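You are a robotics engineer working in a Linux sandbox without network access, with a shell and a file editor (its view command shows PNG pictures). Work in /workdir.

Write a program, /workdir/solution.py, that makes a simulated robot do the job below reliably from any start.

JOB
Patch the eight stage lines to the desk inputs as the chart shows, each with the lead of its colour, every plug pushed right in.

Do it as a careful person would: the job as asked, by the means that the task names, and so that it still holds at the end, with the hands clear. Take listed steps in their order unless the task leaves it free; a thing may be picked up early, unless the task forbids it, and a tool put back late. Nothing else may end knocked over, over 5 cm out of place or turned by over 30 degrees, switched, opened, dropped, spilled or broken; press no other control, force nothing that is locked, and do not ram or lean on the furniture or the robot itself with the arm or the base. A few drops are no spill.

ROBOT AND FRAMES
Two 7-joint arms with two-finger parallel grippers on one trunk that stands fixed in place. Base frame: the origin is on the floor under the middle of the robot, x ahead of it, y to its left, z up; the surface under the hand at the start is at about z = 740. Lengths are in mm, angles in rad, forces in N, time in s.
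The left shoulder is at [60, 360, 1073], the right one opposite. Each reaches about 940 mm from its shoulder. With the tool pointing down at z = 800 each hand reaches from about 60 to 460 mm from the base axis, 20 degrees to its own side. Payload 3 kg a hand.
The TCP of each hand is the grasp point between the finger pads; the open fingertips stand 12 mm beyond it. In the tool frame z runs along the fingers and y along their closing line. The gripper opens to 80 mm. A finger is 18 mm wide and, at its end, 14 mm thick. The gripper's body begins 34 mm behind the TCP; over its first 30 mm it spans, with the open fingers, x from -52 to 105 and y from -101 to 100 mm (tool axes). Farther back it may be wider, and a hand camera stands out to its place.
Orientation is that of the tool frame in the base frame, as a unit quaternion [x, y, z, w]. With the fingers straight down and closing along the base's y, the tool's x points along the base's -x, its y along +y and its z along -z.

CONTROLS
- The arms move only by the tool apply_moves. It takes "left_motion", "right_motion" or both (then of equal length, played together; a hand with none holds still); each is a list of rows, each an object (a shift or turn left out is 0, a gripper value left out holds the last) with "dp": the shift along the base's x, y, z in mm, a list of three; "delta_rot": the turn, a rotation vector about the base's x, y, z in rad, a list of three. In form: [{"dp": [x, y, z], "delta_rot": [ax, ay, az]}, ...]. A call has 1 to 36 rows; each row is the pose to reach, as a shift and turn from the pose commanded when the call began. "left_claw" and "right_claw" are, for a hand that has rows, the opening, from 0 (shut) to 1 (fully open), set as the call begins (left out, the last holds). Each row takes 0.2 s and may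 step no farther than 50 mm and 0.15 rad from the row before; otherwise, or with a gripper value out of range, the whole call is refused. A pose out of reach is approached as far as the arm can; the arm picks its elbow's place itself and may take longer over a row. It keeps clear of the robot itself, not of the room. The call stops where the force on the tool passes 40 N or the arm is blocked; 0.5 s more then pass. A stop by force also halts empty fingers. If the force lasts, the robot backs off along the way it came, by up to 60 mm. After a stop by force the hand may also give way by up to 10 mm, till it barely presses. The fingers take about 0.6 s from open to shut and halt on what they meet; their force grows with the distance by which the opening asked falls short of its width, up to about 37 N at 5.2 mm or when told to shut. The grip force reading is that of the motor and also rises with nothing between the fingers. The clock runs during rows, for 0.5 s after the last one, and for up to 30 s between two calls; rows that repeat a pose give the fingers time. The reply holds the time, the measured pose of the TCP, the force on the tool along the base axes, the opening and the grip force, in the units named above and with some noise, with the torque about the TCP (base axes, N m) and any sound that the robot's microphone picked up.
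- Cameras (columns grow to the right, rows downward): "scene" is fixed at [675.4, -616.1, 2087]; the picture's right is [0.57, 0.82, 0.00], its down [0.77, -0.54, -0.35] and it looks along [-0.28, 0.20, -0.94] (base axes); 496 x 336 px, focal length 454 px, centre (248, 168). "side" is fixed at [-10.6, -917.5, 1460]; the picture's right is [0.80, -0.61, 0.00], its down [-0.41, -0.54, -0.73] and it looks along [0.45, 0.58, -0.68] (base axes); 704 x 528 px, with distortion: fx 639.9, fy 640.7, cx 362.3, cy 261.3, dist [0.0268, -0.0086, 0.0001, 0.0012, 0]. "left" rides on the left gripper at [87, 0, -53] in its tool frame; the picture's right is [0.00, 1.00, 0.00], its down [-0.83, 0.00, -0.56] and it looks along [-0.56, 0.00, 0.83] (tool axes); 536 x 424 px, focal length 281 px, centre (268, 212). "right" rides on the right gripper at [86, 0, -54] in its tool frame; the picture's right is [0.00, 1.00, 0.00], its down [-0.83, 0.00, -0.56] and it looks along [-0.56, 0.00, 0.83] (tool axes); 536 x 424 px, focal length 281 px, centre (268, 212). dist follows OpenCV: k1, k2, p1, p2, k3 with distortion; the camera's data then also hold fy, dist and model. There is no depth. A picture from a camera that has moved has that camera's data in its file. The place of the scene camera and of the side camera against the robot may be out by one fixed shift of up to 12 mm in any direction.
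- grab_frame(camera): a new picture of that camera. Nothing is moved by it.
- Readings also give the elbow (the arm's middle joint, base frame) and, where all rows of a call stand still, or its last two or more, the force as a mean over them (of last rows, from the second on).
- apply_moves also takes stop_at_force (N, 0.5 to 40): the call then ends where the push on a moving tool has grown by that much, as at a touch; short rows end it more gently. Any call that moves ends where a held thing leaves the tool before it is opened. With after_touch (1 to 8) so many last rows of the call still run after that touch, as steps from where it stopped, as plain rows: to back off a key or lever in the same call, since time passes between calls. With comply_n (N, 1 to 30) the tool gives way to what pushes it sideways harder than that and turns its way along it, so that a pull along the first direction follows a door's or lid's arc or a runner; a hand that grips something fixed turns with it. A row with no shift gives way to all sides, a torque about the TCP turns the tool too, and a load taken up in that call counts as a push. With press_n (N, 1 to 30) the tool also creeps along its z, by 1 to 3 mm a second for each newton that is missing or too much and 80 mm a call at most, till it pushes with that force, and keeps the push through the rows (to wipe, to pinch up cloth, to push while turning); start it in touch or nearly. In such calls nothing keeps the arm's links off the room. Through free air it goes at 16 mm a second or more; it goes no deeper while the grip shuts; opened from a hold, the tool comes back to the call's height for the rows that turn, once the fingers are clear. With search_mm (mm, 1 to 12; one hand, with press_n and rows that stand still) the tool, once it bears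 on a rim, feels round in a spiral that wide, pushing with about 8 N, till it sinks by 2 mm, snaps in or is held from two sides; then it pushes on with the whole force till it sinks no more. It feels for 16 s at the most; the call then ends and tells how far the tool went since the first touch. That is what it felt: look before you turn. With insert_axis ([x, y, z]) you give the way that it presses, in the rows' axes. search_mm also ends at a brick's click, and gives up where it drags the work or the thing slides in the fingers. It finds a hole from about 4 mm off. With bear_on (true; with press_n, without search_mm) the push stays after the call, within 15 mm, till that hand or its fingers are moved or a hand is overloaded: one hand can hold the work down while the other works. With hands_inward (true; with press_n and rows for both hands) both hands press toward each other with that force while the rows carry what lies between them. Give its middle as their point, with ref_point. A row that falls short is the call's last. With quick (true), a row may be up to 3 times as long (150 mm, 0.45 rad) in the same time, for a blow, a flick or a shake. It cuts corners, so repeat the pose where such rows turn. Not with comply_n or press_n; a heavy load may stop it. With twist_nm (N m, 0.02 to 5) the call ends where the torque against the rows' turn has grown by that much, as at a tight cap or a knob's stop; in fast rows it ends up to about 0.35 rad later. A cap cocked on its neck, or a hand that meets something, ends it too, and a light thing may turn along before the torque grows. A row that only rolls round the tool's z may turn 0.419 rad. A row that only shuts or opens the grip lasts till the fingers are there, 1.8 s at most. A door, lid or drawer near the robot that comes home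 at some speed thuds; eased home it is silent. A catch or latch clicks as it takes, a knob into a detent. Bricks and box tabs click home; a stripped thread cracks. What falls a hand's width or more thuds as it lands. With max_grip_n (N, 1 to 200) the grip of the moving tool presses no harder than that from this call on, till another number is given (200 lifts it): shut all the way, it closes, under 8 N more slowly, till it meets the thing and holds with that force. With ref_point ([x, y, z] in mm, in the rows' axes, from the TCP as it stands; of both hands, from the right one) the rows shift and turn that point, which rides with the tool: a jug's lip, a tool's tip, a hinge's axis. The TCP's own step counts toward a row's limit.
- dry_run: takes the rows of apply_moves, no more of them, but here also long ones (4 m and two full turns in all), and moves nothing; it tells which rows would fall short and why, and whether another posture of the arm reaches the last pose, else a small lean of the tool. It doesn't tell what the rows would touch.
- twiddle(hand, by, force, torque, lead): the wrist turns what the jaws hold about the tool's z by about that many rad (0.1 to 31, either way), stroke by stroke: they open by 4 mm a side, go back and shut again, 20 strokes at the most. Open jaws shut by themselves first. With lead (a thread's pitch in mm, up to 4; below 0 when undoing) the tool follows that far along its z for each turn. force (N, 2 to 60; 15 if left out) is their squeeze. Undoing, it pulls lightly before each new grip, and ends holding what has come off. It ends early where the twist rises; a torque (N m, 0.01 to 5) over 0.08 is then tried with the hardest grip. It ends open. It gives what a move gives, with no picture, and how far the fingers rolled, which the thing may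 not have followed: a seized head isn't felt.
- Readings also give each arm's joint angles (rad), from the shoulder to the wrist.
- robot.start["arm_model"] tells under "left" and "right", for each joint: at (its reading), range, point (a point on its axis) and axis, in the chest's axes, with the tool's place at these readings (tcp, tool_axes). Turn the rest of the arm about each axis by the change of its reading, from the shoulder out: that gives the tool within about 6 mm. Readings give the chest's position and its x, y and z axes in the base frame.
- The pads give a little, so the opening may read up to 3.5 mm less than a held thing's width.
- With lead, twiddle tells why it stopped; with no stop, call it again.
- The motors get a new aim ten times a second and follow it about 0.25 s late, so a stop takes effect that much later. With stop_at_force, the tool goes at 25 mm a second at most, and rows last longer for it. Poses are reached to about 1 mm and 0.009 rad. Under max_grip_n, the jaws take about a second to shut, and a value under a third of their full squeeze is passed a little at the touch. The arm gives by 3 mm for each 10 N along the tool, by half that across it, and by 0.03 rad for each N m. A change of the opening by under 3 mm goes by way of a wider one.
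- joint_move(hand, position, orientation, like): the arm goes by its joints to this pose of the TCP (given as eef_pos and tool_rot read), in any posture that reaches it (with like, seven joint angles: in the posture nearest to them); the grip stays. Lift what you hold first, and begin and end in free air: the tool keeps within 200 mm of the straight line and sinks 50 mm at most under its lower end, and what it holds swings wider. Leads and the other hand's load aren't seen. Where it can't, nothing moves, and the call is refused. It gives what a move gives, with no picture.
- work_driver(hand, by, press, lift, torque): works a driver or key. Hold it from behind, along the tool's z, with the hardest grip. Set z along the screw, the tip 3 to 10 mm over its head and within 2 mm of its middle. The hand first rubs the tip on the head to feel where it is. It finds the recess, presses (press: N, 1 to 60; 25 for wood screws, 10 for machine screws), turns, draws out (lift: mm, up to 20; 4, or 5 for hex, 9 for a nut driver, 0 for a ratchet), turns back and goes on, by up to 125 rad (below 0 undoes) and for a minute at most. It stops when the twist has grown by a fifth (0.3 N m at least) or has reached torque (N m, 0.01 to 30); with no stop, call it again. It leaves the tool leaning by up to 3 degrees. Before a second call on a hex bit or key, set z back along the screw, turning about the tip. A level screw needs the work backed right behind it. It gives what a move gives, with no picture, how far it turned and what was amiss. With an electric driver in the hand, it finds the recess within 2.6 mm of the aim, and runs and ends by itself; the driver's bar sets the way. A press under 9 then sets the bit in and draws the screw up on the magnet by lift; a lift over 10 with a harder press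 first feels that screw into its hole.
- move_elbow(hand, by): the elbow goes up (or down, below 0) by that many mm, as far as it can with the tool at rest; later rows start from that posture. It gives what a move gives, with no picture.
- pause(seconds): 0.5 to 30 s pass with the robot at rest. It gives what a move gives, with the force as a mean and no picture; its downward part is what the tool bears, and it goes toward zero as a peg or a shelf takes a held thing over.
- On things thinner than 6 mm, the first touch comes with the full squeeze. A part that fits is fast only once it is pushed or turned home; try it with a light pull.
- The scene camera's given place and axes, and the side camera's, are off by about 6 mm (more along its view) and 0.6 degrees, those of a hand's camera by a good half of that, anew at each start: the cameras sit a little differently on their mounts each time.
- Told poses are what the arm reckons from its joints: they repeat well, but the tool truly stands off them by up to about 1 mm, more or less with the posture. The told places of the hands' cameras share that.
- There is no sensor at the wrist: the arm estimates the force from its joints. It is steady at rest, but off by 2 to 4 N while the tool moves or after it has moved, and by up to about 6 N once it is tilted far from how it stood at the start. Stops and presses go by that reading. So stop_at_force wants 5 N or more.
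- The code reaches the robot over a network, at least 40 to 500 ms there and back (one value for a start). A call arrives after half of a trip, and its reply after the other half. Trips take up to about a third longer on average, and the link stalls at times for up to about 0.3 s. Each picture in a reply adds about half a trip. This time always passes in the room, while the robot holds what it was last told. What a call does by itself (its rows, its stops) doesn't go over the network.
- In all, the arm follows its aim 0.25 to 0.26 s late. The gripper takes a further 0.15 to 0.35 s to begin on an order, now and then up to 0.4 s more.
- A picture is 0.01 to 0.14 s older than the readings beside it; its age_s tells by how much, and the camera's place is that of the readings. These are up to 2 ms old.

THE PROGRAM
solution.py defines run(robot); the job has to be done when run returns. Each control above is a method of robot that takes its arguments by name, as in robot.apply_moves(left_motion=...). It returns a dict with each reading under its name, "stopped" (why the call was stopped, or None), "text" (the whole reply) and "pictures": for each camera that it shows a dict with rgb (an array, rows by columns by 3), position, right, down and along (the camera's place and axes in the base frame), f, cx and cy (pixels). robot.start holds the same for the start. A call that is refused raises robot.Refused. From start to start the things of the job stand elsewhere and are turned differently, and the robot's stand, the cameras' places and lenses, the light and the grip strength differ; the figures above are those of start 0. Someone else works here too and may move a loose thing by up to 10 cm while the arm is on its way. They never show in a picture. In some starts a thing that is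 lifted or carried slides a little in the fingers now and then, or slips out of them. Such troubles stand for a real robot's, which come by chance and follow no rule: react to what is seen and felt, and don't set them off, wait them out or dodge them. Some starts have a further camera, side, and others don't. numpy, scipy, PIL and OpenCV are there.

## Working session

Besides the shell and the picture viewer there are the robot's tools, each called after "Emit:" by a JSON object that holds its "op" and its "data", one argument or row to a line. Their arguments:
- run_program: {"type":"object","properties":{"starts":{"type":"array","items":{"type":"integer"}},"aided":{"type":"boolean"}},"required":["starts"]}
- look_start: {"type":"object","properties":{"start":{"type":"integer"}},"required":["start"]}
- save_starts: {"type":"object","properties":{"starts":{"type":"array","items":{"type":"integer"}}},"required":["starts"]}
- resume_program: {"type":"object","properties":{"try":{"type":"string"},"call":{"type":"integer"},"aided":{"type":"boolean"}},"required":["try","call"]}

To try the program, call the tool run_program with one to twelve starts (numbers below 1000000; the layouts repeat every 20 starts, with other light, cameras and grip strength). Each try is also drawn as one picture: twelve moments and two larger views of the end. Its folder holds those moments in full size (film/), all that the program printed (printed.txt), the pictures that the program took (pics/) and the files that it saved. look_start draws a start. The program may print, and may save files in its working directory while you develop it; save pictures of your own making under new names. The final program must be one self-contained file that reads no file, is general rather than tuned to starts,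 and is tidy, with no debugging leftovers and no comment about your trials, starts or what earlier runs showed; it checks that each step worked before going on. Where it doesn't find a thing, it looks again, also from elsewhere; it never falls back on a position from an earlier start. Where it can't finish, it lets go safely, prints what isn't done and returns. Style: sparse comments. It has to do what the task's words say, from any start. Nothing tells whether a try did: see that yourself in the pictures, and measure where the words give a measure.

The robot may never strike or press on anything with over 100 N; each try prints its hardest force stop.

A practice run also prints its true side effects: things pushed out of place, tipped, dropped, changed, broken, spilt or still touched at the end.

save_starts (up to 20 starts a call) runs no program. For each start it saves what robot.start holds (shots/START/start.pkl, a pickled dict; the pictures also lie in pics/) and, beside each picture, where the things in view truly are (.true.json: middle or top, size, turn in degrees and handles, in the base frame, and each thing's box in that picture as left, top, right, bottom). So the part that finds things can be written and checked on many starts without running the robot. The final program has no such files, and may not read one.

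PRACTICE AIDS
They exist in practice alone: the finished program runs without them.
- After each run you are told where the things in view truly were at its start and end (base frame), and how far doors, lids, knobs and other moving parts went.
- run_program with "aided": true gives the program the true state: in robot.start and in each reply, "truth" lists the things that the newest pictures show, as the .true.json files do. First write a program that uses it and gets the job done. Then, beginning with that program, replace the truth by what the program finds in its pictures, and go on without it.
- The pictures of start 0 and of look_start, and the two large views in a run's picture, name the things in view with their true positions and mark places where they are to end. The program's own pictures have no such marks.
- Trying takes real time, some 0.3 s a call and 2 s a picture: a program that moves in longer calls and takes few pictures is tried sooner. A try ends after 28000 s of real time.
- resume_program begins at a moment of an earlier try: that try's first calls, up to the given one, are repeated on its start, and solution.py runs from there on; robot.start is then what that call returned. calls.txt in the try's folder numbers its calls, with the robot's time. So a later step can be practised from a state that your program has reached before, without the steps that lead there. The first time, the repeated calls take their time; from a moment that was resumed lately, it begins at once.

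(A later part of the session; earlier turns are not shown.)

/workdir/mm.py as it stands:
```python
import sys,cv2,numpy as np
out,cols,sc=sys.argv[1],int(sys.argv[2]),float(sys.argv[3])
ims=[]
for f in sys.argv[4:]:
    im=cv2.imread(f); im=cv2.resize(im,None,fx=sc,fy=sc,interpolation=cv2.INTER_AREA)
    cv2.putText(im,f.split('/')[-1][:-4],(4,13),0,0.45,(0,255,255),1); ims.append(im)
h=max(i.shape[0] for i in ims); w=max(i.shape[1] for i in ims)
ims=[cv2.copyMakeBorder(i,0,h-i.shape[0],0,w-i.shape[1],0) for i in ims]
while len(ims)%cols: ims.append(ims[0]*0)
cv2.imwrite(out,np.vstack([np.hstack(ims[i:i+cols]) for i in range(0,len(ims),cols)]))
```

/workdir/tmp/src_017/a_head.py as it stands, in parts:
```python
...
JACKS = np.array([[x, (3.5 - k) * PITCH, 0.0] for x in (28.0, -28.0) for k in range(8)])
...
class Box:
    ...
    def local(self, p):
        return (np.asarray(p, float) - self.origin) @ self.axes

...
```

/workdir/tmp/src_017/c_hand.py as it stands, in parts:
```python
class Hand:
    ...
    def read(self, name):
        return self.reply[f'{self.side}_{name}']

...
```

View /workdir/tmp/o.png

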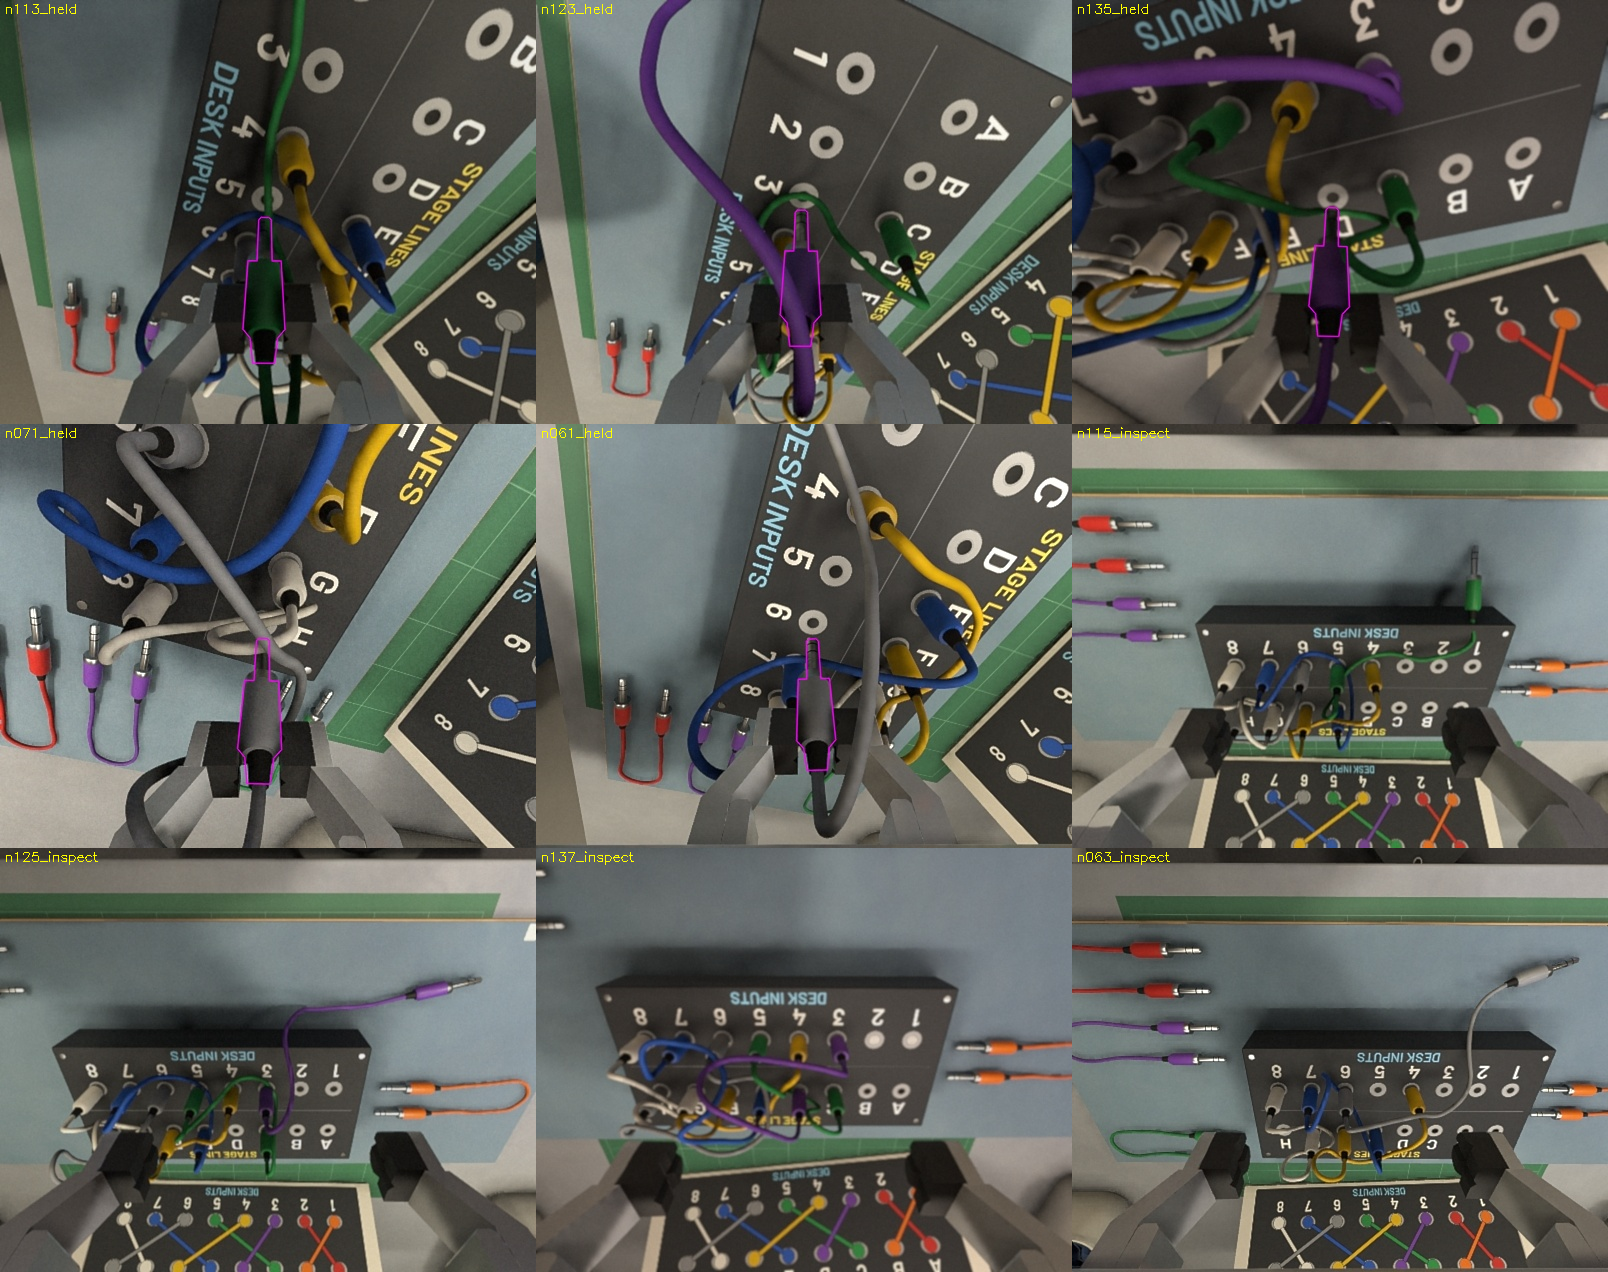

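```bash
cd /workdir; python3 - <<'E'
import glob,cv2,numpy as np
ims=[]
for r in ('016_start13','016_start16','016_start0','016_start3','018_start20','018_start22','018_start27','018_start24'):
    f=sorted(glob.glob(f'runs/{r}/pics/*side*.png')+glob.glob(f'runs/{r}/pics/*side*.jpg'))
    print(r,len(f),f[-1:] , len(glob.glob(f'runs/{r}/film/*')))
E
ls runs/016_start13/film runs/018_start20/film; grep -h "_VARIANTS = " tmp/src_016/* runs/016_start0/*.py 2>/dev/null | head -3; python3 mm.py tmp/o.png 4 0.9 $(for r in 016_start13 016_start16 016_start0 016_start3 018_start20 018_start22 018_start27 018_start24; do ls runs/$r/n*_inspect.jpg | tail -2; done)
```

```text
016_start13 17 ['runs/016_start13/pics/601_side.png'] 12
016_start16 17 ['runs/016_start16/pics/653_side.png'] 12
016_start0 18 ['runs/016_start0/pics/847_side.png'] 12
016_start3 16 ['runs/016_start3/pics/719_side.png'] 12
018_start20 21 ['runs/018_start20/pics/745_side.png'] 12
018_start22 22 ['runs/018_start22/pics/807_side.png'] 12
018_start27 20 ['runs/018_start27/pics/958_side.png'] 12
018_start24 21 ['runs/018_start24/pics/717_side.png'] 12
runs/016_start13/film:
00_0s.png
01_41s.png
02_90s.png
03_147s.png
04_211s.png
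05_340s.png
06_476s.png
07_733s.png
08_860s.png
09_1006s.png
10_1244s.png
11_1429s.png

runs/018_start20/film:
00_0s.png
01_48s.png
02_93s.png
03_155s.png
04_227s.png
05_372s.png
06_524s.png
07_773s.png
08_916s.png
09_1141s.png
10_1337s.png
11_1624s.png
_VARIANTS = {3: dict(BACK_YAW=0), 13: dict(NEAR_YAW=-30, FAR_YAW=60, BACK_YAW=30), 16: dict(BACK_YAW=-30)}
```

View /workdir/tmp/o.png

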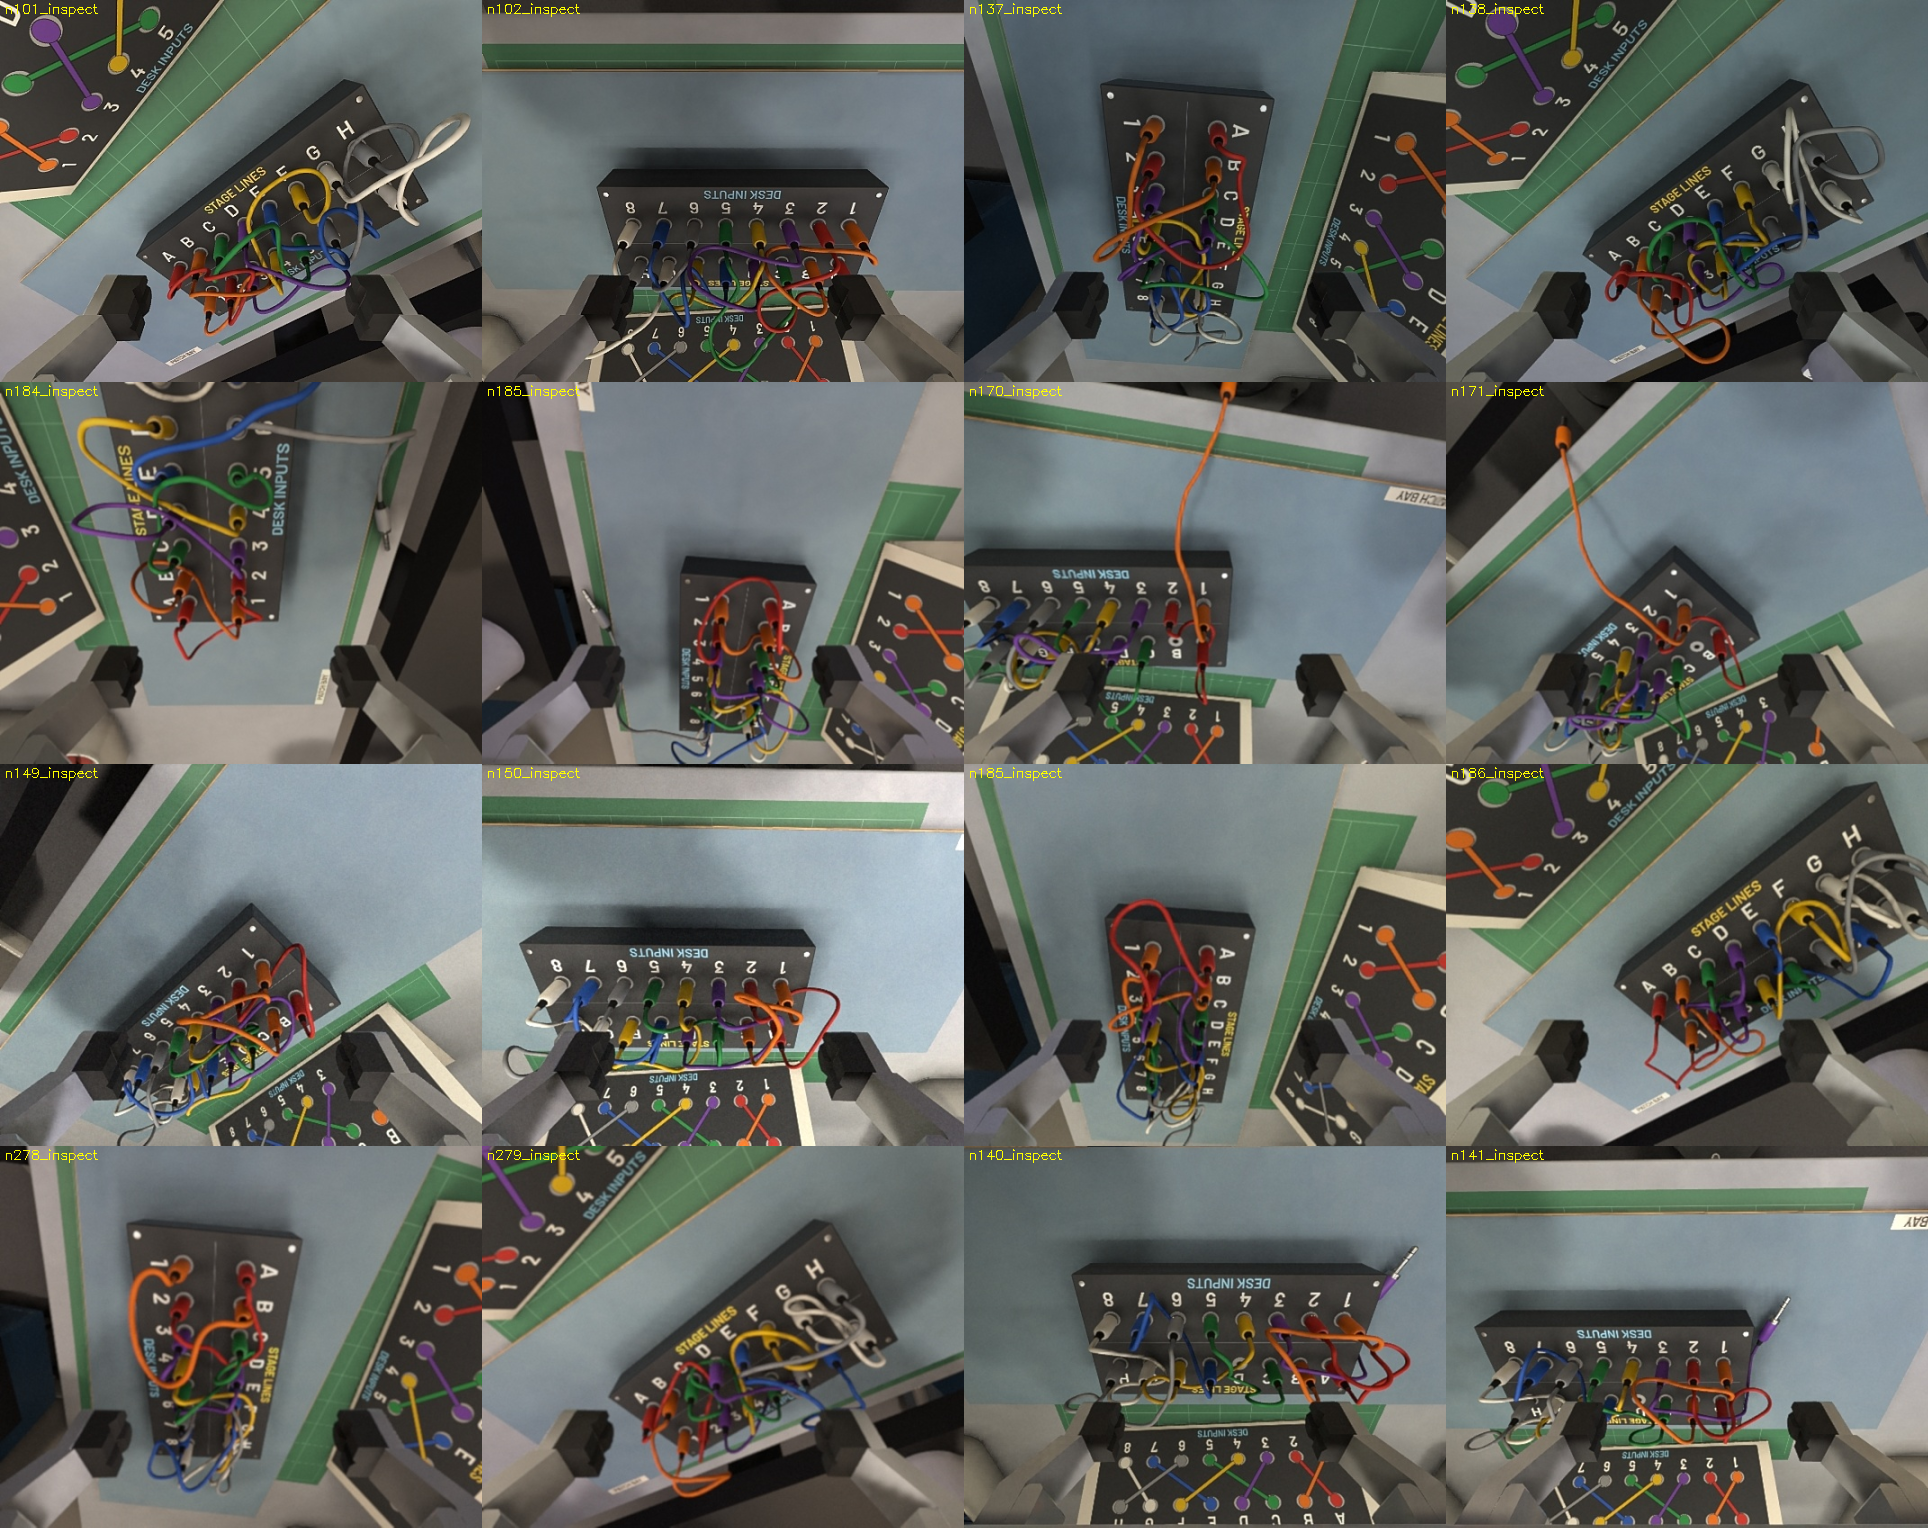

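```bash
cd /workdir; cat > t15.py <<'E'
import sys,glob,pickle,numpy as np
exec(open('src/a_head.py').read())
for run in sys.argv[1:]:
  for d in sorted(glob.glob(f'runs/{run}_*')):
    print(d); seen={}
    for f in sorted(glob.glob(d+'/n*_lead.pkl')+glob.glob(d+'/n*_end.pkl')):
        o=pickle.load(open(f,'rb')); box=Box(*o['box'])
        for t in o.get('truth') or []:
            c=t['name'].split()[0]
            if 'lead' in t['name'] and list(o['seated'].values()).count(c)==2:
                p=box.local(t['centre']); js=[j for j,k in o['seated'].items() if k==c]
                p[:2]-=JACKS[js,:2].mean(0)
                seen.setdefault(c,[]).append(f"({p[0]:.0f},{p[1]:.0f},{p[2]:.0f}|{t['top_z']-box.origin[2]:.0f},{box.local(t['corners'])[:,2].min():.0f})")
    for c,v in seen.items(): print('  ',c,' '.join(v))
E
python3 t15.py 017 018
```

```text
runs/017_start0
   blue (-15,13,84|115,40) (-13,10,72|95,40)
   yellow (22,-12,60|86,40)
runs/017_start13
   blue (-25,17,70|83,41) (-25,17,70|83,41) (-25,19,64|73,41)
   yellow (32,-8,53|76,41)
runs/017_start16
   blue (-25,14,80|105,40) (-26,18,70|81,40)
   yellow (30,2,61|74,39)
runs/017_start3
   blue (-28,13,75|94,40) (-30,17,66|73,40)
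   yellow (32,-1,66|77,54)
runs/018_start20
   blue (-37,24,58|65,40) (-37,24,54|64,40) (-8,6,65|82,40) (-8,8,58|70,40) (-7,8,59|71,40) (-8,8,59|70,40) (-8,8,59|70,40)
   yellow (23,24,48|65,26) (22,21,43|65,18) (21,19,39|64,10) (23,20,55|76,49) (21,19,42|65,17) (20,19,41|65,16)
   green (3,14,50|83,40) (4,18,44|67,31) (4,17,40|66,28) (4,17,39|66,28)
   purple (-12,37,70|82,40) (10,38,45|65,30) (9,38,48|66,34)
   red (-22,15,91|135,40) (-13,26,39|67,33)
   orange (-33,-9,71|90,40)
runs/018_start22
   blue (-38,22,56|64,40) (-35,26,52|63,40) (-32,12,50|75,39) (-25,16,36|65,17) (-25,16,36|65,17) (-25,16,36|65,17) (-25,16,36|65,17)
   yellow (10,-19,55|79,40) (11,-16,50|76,29) (11,-15,44|74,26) (11,-16,45|74,26) (11,-16,45|74,26) (11,-16,44|74,26)
   green (-16,9,35|65,8) (-15,10,33|65,3) (-15,10,33|65,3) (-14,10,32|65,3)
   purple (-23,33,68|78,41) (-2,30,41|66,14) (-1,32,35|62,4)
   red (-32,29,56|65,40) (-15,36,53|71,34)
   orange (-27,-18,46|59,40)
runs/018_start24
   blue (-37,16,51|64,40) (-37,18,48|63,39) (-25,-2,36|63,40) (-25,-2,36|63,40) (-25,-2,36|63,40) (-25,-2,36|63,40) (-25,-2,36|63,40)
   yellow (19,-11,44|68,28) (22,-8,43|64,31) (19,-10,40|64,22) (19,-11,38|64,19) (19,-11,38|64,19) (19,-11,38|64,19)
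   green (21,-1,48|77,24) (20,-0,42|69,15) (20,-0,42|69,15) (20,-0,42|69,15)
   red (-31,22,74|89,40) (-7,21,58|89,40)
   orange (-19,-30,57|74,40)
runs/018_start27
   blue (-37,14,69|81,39) (-37,16,67|75,39) (-17,1,71|104,54) (-17,1,70|101,53) (-18,-0,69|99,39) (-17,-0,69|99,39) (-17,0,69|99,39) (-16,0,69|99,39) (-16,0,69|99,39) (-16,-1,69|97,39)
   yellow (18,-15,47|72,33) (18,-14,46|72,33) (18,-14,45|72,30) (17,-13,43|70,31) (17,-13,43|70,31) (18,-12,43|70,31) (18,-12,43|70,31) (18,-12,43|70,31) (17,-12,42|70,30)
   green (10,5,47|79,21) (12,1,37|67,9) (12,1,37|67,9) (13,2,37|67,9) (13,2,37|67,9) (13,2,37|67,9) (13,2,33|61,8)
   purple (-22,-35,66|86,39) (-22,-35,66|86,39) (-21,-35,66|86,39) (-21,-35,66|86,39) (-21,-35,66|86,39) (-22,-31,36|62,9)
   red (-31,19,78|110,40) (-13,21,96|148,39) (11,-32,73|90,59) (11,-32,73|90,59) (18,-32,32|63,4)
   orange (-17,-9,71|92,58)
```

```bash
cd /workdir; python3 - <<'E'
import glob,cv2,numpy as np,pickle,json
rows=[]
for r in ('016_start13','016_start16','016_start3','018_start22','018_start24'):
    fs=sorted(glob.glob(f'runs/{r}/n*_inspect.pkl'))
    ims=[];seen=set()
    for f in fs:
        o=pickle.load(open(f,'rb')); n=len(o['seated'])
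        if n%2==0 and n not in seen and n<=14:
            seen.add(n); im=cv2.imread(f[:-3]+'jpg')[90:400,90:450]; ims.append(cv2.resize(im,(280,241),interpolation=cv2.INTER_AREA))
    while len(ims)<7: ims.append(0*ims[0])
    rows.append(np.hstack(ims[:7]))
cv2.imwrite('tmp/o.png',np.vstack(rows))
E
```

```text
(no output)
```

View /workdir/tmp/o.png

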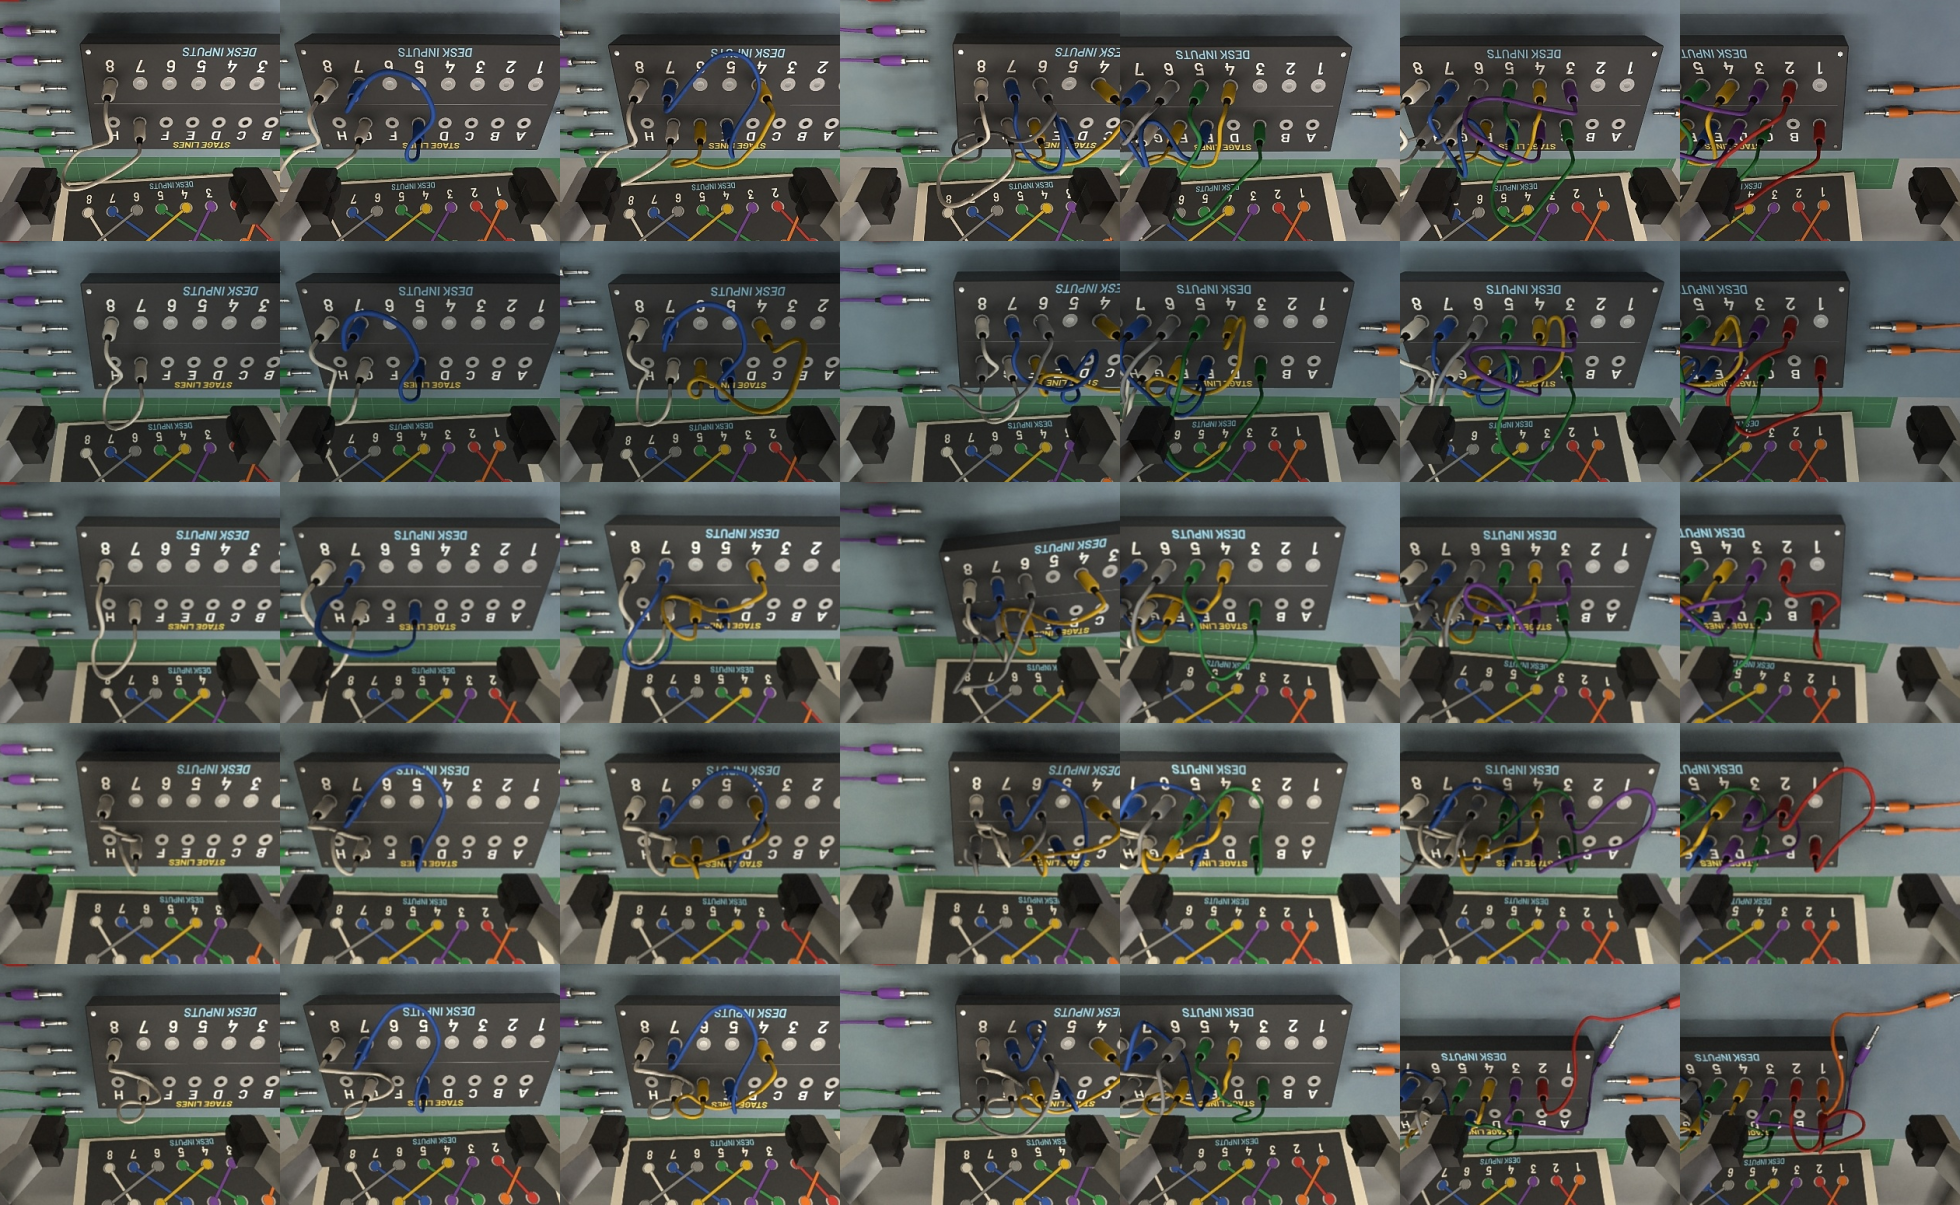

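```bash
cd /workdir; ls; wc -l src/*; cat build.sh; cat src/a_head.py
```

```text
base.py
bpos.py
build.sh
e1.py
e2.py
e3.py
e4.py
ev.sh
geo.py
held2.py
held3.py
held_data.py
lg.sh
lib.py
m.py
mm.py
mock.py
mont.py
pics
runs
shots
sl.sh
solution.py
src
start0
t1.py
t10.py
t11.py
t12.py
t13.py
t14.py
t15.py
t2.py
t3.py
t4.py
t5.py
t6.py
t7.py
t8.py
t9.py
tmp
  244 src/a_head.py
  236 src/b_see.py
  113 src/c_hand.py
  587 src/d_job.py
   79 src/z_debug.py
 1259 total
#!/bin/bash
cd /workdir; cat src/a_head.py src/b_see.py src/c_hand.py src/d_job.py > solution.py
if [ "$1" != final ]; then cat src/z_debug.py >> solution.py; echo "_SIDE_NOTES = ($1)" >> solution.py; echo "_VARIANTS = {$2}" >> solution.py; cat $3 /dev/null >> solution.py; fi
python3 -c "import ast;ast.parse(open('solution.py').read())"
"""Patch the stage lines to the desk inputs as the chart shows.

The right arm picks each plug off the board, swings it upright between the
fingers against the wall of the patch box, measures it in the hand camera and
presses it into its jack. Lengths are in mm.
"""
from collections import namedtuple
from itertools import product

import cv2
import numpy as np
from scipy.optimize import least_squares, linear_sum_assignment
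from scipy.spatial.transform import Rotation

UP = np.array([0.0, 0.0, 1.0])

# The patch box in its own frame: x from the desk row to the stage row, z = 0 at the jacks' rims.
PANEL_Z = 797.5
BOARD = -48.5
BOX_SIDE, BOX_END = 74.0, 149.0
BOARD_EDGE, BOARD_THICKNESS = -183.0, 8.0
CHART_FOOT, CHART_END, CHART_LEAN = 148.0, 190.0, np.radians(25)
PITCH, RING_R = 34.0, 9.0
JACKS = np.array([[x, (3.5 - k) * PITCH, 0.0] for x in (28.0, -28.0) for k in range(8)])
JACK_NAMES = 'ABCDEFGH12345678'

# A plug, measured from its tip.
SHAFT_R, BARREL_R = 3.175, 7.0
SHAFT_END, COLLAR_END, BARREL_END, BOOT_END = 30.0, 35.0, 64.0, 72.0
SHAFT_RINGS = (7.8, 13.8)
GRIP_AT = 56.5
PAD_DEPTH = 6.0

PALETTE = {
    'red': (200, 42, 36), 'orange': (228, 112, 38), 'yellow': (222, 175, 35), 'green': (48, 142, 62),
    'blue': (40, 80, 178), 'purple': (118, 60, 160), 'white': (222, 220, 214), 'grey': (135, 135, 133),
}


def unit(v):
    v = np.asarray(v, float)
    return v / np.maximum(np.linalg.norm(v, axis=-1, keepdims=True), 1e-9)


def turn(vec):
    return Rotation.from_rotvec(vec).as_matrix()


def turn_between(a, b):
    return Rotation.from_matrix(b @ a.T).as_rotvec()


def tool(yaw, tilt=0.0, roll=0.0):
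    """Tool axes (degrees). Yaw 0 has the camera toward the robot; tilt raises the camera."""
    yaw, tilt, roll = np.radians([yaw, tilt, roll])
    return turn([0, 0, yaw]) @ turn([0, tilt, 0]) @ turn([roll, 0, 0]) @ np.diag([-1.0, 1.0, -1.0])


def opponent(rgb):
    """Log brightness and two log colour differences, which shadows hardly change."""
    lg = np.log(np.asarray(rgb, np.float32) + 14.0)
    r, g, b = lg[..., 0], lg[..., 1], lg[..., 2]
    return np.stack([(r + g + b) / 3, r - g, (r + g) / 2 - b], -1)


class View:
    """A picture with its camera's place, corrected by the error of the camera's mount."""

    def __init__(self, pic, mount=None):
        self.rgb = np.ascontiguousarray(pic['rgb'])
        self.f = float(pic['f'])
        self.centre = np.array([pic['cx'], pic['cy']], float) - 0.5
        self.told_pos = np.array(pic['position'], float)
        self.told_axes = np.column_stack([pic['right'], pic['down'], pic['along']]).astype(float)
        self.feat = cv2.GaussianBlur(opponent(self.rgb), (0, 0), 0.7)
        self.remount(np.zeros(6) if mount is None else mount)

    def remount(self, mount):
        self.pos = self.told_pos + self.told_axes @ mount[:3]
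        self.axes = self.told_axes @ turn(mount[3:])

    def project(self, points):
        c = (np.asarray(points, float) - self.pos) @ self.axes
        return self.centre + self.f * c[..., :2] / np.maximum(c[..., 2:], 1.0)

    def inside(self, points, margin=2):
        uv = self.project(points)
        size = np.array(self.rgb.shape[1::-1])
        return np.all((uv >= margin) & (uv < size - margin), -1)

    def sample(self, points, image=None):
        image = self.feat if image is None else image
        uv = self.project(points).astype(np.float32)
        flat = uv.reshape(uv.shape[0], -1, 2)
        out = cv2.remap(image, flat, None, cv2.INTER_LINEAR, borderMode=cv2.BORDER_REPLICATE)
        return out.reshape(uv.shape[:-1] + image.shape[2:])


def plane_grid(centre, half, step):
    """Points of a level square; rows run along x, columns along y."""
    t = np.arange(-half, half + step / 2, step)
    x, y = np.meshgrid(t, t, indexing='ij')
    return np.asarray(centre, float) + np.stack([x, y, 0 * x], -1)


class Box:
    def __init__(self, origin, yaw):
        self.origin, self.yaw = np.array(origin, float), float(yaw)
        self.axes = turn([0, 0, np.radians(yaw)])

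    def world(self, p):
        return self.origin + np.asarray(p, float) @ self.axes.T

    def local(self, p):
        return (np.asarray(p, float) - self.origin) @ self.axes

    def tool(self, yaw, tilt=0.0, roll=0.0):
        return tool(self.yaw + yaw, tilt, roll)


def find_box(view, around):
    """Best match of two rows of bright rings on a dark panel; returns (score up to 1, box)."""
    step = 2.0
    grid = plane_grid([around[0], around[1], PANEL_Z], 480, step)
    light = view.sample(grid)[..., 0]
    r = np.linalg.norm(plane_grid([0, 0, 0], 18, step), axis=-1)
    disc, halo = (r > 3) & (r < RING_R), (r > RING_R + 2) & (r < RING_R + 6)
    rings = cv2.filter2D(light, -1, (disc / disc.sum() - halo / halo.sum()).astype(np.float32))
    rings = np.clip(rings / 0.45, -1, 1) * view.inside(grid)
    gaps = np.vstack([JACKS + [0, PITCH / 2, 0], JACKS[[7, 15]] - [0, PITCH / 2, 0], JACKS[:8] * [0.3, 1, 1]])
    pad = 80
    rings = np.pad(rings, pad).astype(np.float32)
    bright = np.maximum(rings, 0)
    n = len(grid)
    best = (-1.0, None)
    for yaw in np.arange(-45, 46, 1.5):
        score = np.zeros((n, n), np.float32)
        for points, image, sign in ((JACKS, rings, 1), (gaps, bright, -1)):
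            for i, j, _ in np.rint(points @ turn([0, 0, np.radians(yaw)]).T / step).astype(int) + pad:
                score += image[i:i + n, j:j + n] * np.float32(sign / len(points))
        i = np.unravel_index(np.argmax(score), score.shape)
        if score[i] > best[0]:
            best = (float(score[i]), Box(grid[i], yaw))
    return best


def ring_centre(view, guess, reach):
    """Centre of the jack's ring within `reach` of the guess, on the guess's level, or None."""
    step = 0.5
    grid = plane_grid(guess, reach + RING_R + 3, step)
    if not view.inside(guess, 12):
        return None
    light = view.sample(grid)[..., 0]
    r = np.linalg.norm(plane_grid([0, 0, 0], RING_R + 3, step), axis=-1)
    on, off = (r > 5) & (r < RING_R - 0.5), (r > RING_R + 0.5) & (r < RING_R + 3)
    score = cv2.filter2D(light, -1, (on / on.sum() - off / off.sum()).astype(np.float32))
    score[np.linalg.norm(grid - guess, axis=-1) > reach] = -1
    centre = grid[np.unravel_index(np.argmax(score), score.shape)]
    angle = np.linspace(0, 2 * np.pi, 36, endpoint=False)
    rays = np.stack([np.cos(angle), np.sin(angle), 0 * angle], -1)
    radii = np.arange(RING_R - 2.5, RING_R + 2.6, 0.2)
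    points = centre + rays[:, None] * radii[:, None]
    profile = np.exp(view.sample(points)[..., 0])
    fall = np.maximum(profile[:, :-1] - profile[:, 1:], 0) ** 2
    edge = fall @ (radii[:-1] + 0.1) / (fall.sum(1) + 1e-9)
    good = (profile[:, :4].mean(1) > 1.25 * profile[:, -4:].mean(1)) & view.inside(points[:, -1])
    design = np.column_stack([rays[:, :2], np.ones(len(rays))])
    for limit in (0.9, 0.5, 0.4):
        if good.sum() < 24:
            return None
        fit = np.linalg.lstsq(design[good], edge[good], rcond=None)[0]
        good &= np.abs(design @ fit - edge) < limit
    if good.sum() < 24 or abs(fit[2] - RING_R) > 0.9:
        return None
    return centre + [fit[0], fit[1], 0.0]


def calibrate(views, box):
    """Fit the camera's mount and the box to the rings in several views; returns (mount, box, error)."""
    x = np.r_[np.zeros(6), box.origin, box.yaw]
    for reach in (12.0, 4.0, 2.5):
        jacks = Box(x[6:9], x[9]).world(JACKS)
        sights = []
        for view in views:
            view.remount(x[:6])
            found = [(k, ring_centre(view, jack, reach)) for k, jack in enumerate(jacks)]
            found = [(k, c) for k, c in found if c is not None]
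            if len(found) >= 4:
                sights.append((view, [k for k, _ in found], view.project([c for _, c in found])))
        if len(sights) < 3:
            return np.zeros(6), box, np.inf

        def errors(x):
            jacks = Box(x[6:9], x[9]).world(JACKS)
            out = [x[:3] / 15, x[3:6] / 0.03]
            for view, index, uv in sights:
                view.remount(x[:6])
                out.append((view.project(jacks[index]) - uv).ravel())
            return np.concatenate(out)

        fit = least_squares(errors, x, loss='soft_l1', f_scale=0.7, x_scale=[1, 1, 1, .01, .01, .01, 1, 1, 1, .3])
        x = fit.x
    for view in views:
        view.remount(x[:6])
    return x[:6], Box(x[6:9], x[9]), float(np.sqrt(np.mean(fit.fun[6:] ** 2)))


def panel_print(view, box, margin=0):
    """The lettering and rings of the box's panel as seen from above, 1 mm a pixel, and where it is in view."""
    x, y = np.mgrid[6 - BOX_SIDE - margin:BOX_SIDE + margin - 5, 6 - BOX_END - margin:BOX_END + margin - 5]
    grid = box.world(np.stack([x, y, 0 * x - 1], -1))
    light = np.ascontiguousarray(view.sample(grid)[..., 0])
    detail = cv2.GaussianBlur(light, (0, 0), 0.7) - cv2.GaussianBlur(light, (0, 0), 3.0)
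    seen = view.inside(grid, 4).astype(np.float32)
    return np.clip(detail, -0.25, 0.25) * seen, seen


def panel_lettering(views, box):
    """The panel's print as the views agree on it, without the jacks."""
    prints = np.ma.stack([np.ma.masked_array(image, seen == 0) for image, seen in (panel_print(v, box) for v in views)])
    x, y = np.mgrid[6 - BOX_SIDE:BOX_SIDE - 5, 6 - BOX_END:BOX_END - 5]
    apart = np.hypot(x[..., None] - JACKS[:, 0], y[..., None] - JACKS[:, 1]).min(-1)
    return (np.ma.median(prints, 0).filled(0) * (apart > RING_R + 5)).astype(np.float32)


def match_panel(view, box, template, margin, yaws):
    """Where the panel's print lies best, near the box's last place; returns (likeness up to 1, box)."""
    def summit(a, b, c):
        return 0.5 * (a - c) / min(a - 2 * b + c, -1e-9)

    found = []
    for yaw in yaws:
        turned = Box(box.origin, box.yaw + yaw)
        image, seen = panel_print(view, turned, margin)
        shown = np.maximum(cv2.matchTemplate(seen, template ** 2, cv2.TM_CCORR), 0.25 * (template ** 2).sum())
        like = cv2.matchTemplate(image, template, cv2.TM_CCORR) / shown
        i, j = np.add(np.unravel_index(np.argmax(like[1:-1, 1:-1]), np.subtract(like.shape, 2)), 1)
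        shift = np.clip([summit(*like[i - 1:i + 2, j]), summit(*like[i, j - 1:j + 2])], -1, 1) + [i, j] - margin
        found.append(np.r_[like[i, j], turned.world([*shift, 0]), turned.yaw])
    found = np.array(found)
    k = 1 + np.argmax(found[1:-1, 0])
    at = k + np.clip(summit(*found[k - 1:k + 2, 0]), -1, 1)
    best = [np.interp(at, np.arange(len(found)), column) for column in found.T]
    return best[0], Box(best[1:4], best[4])
```

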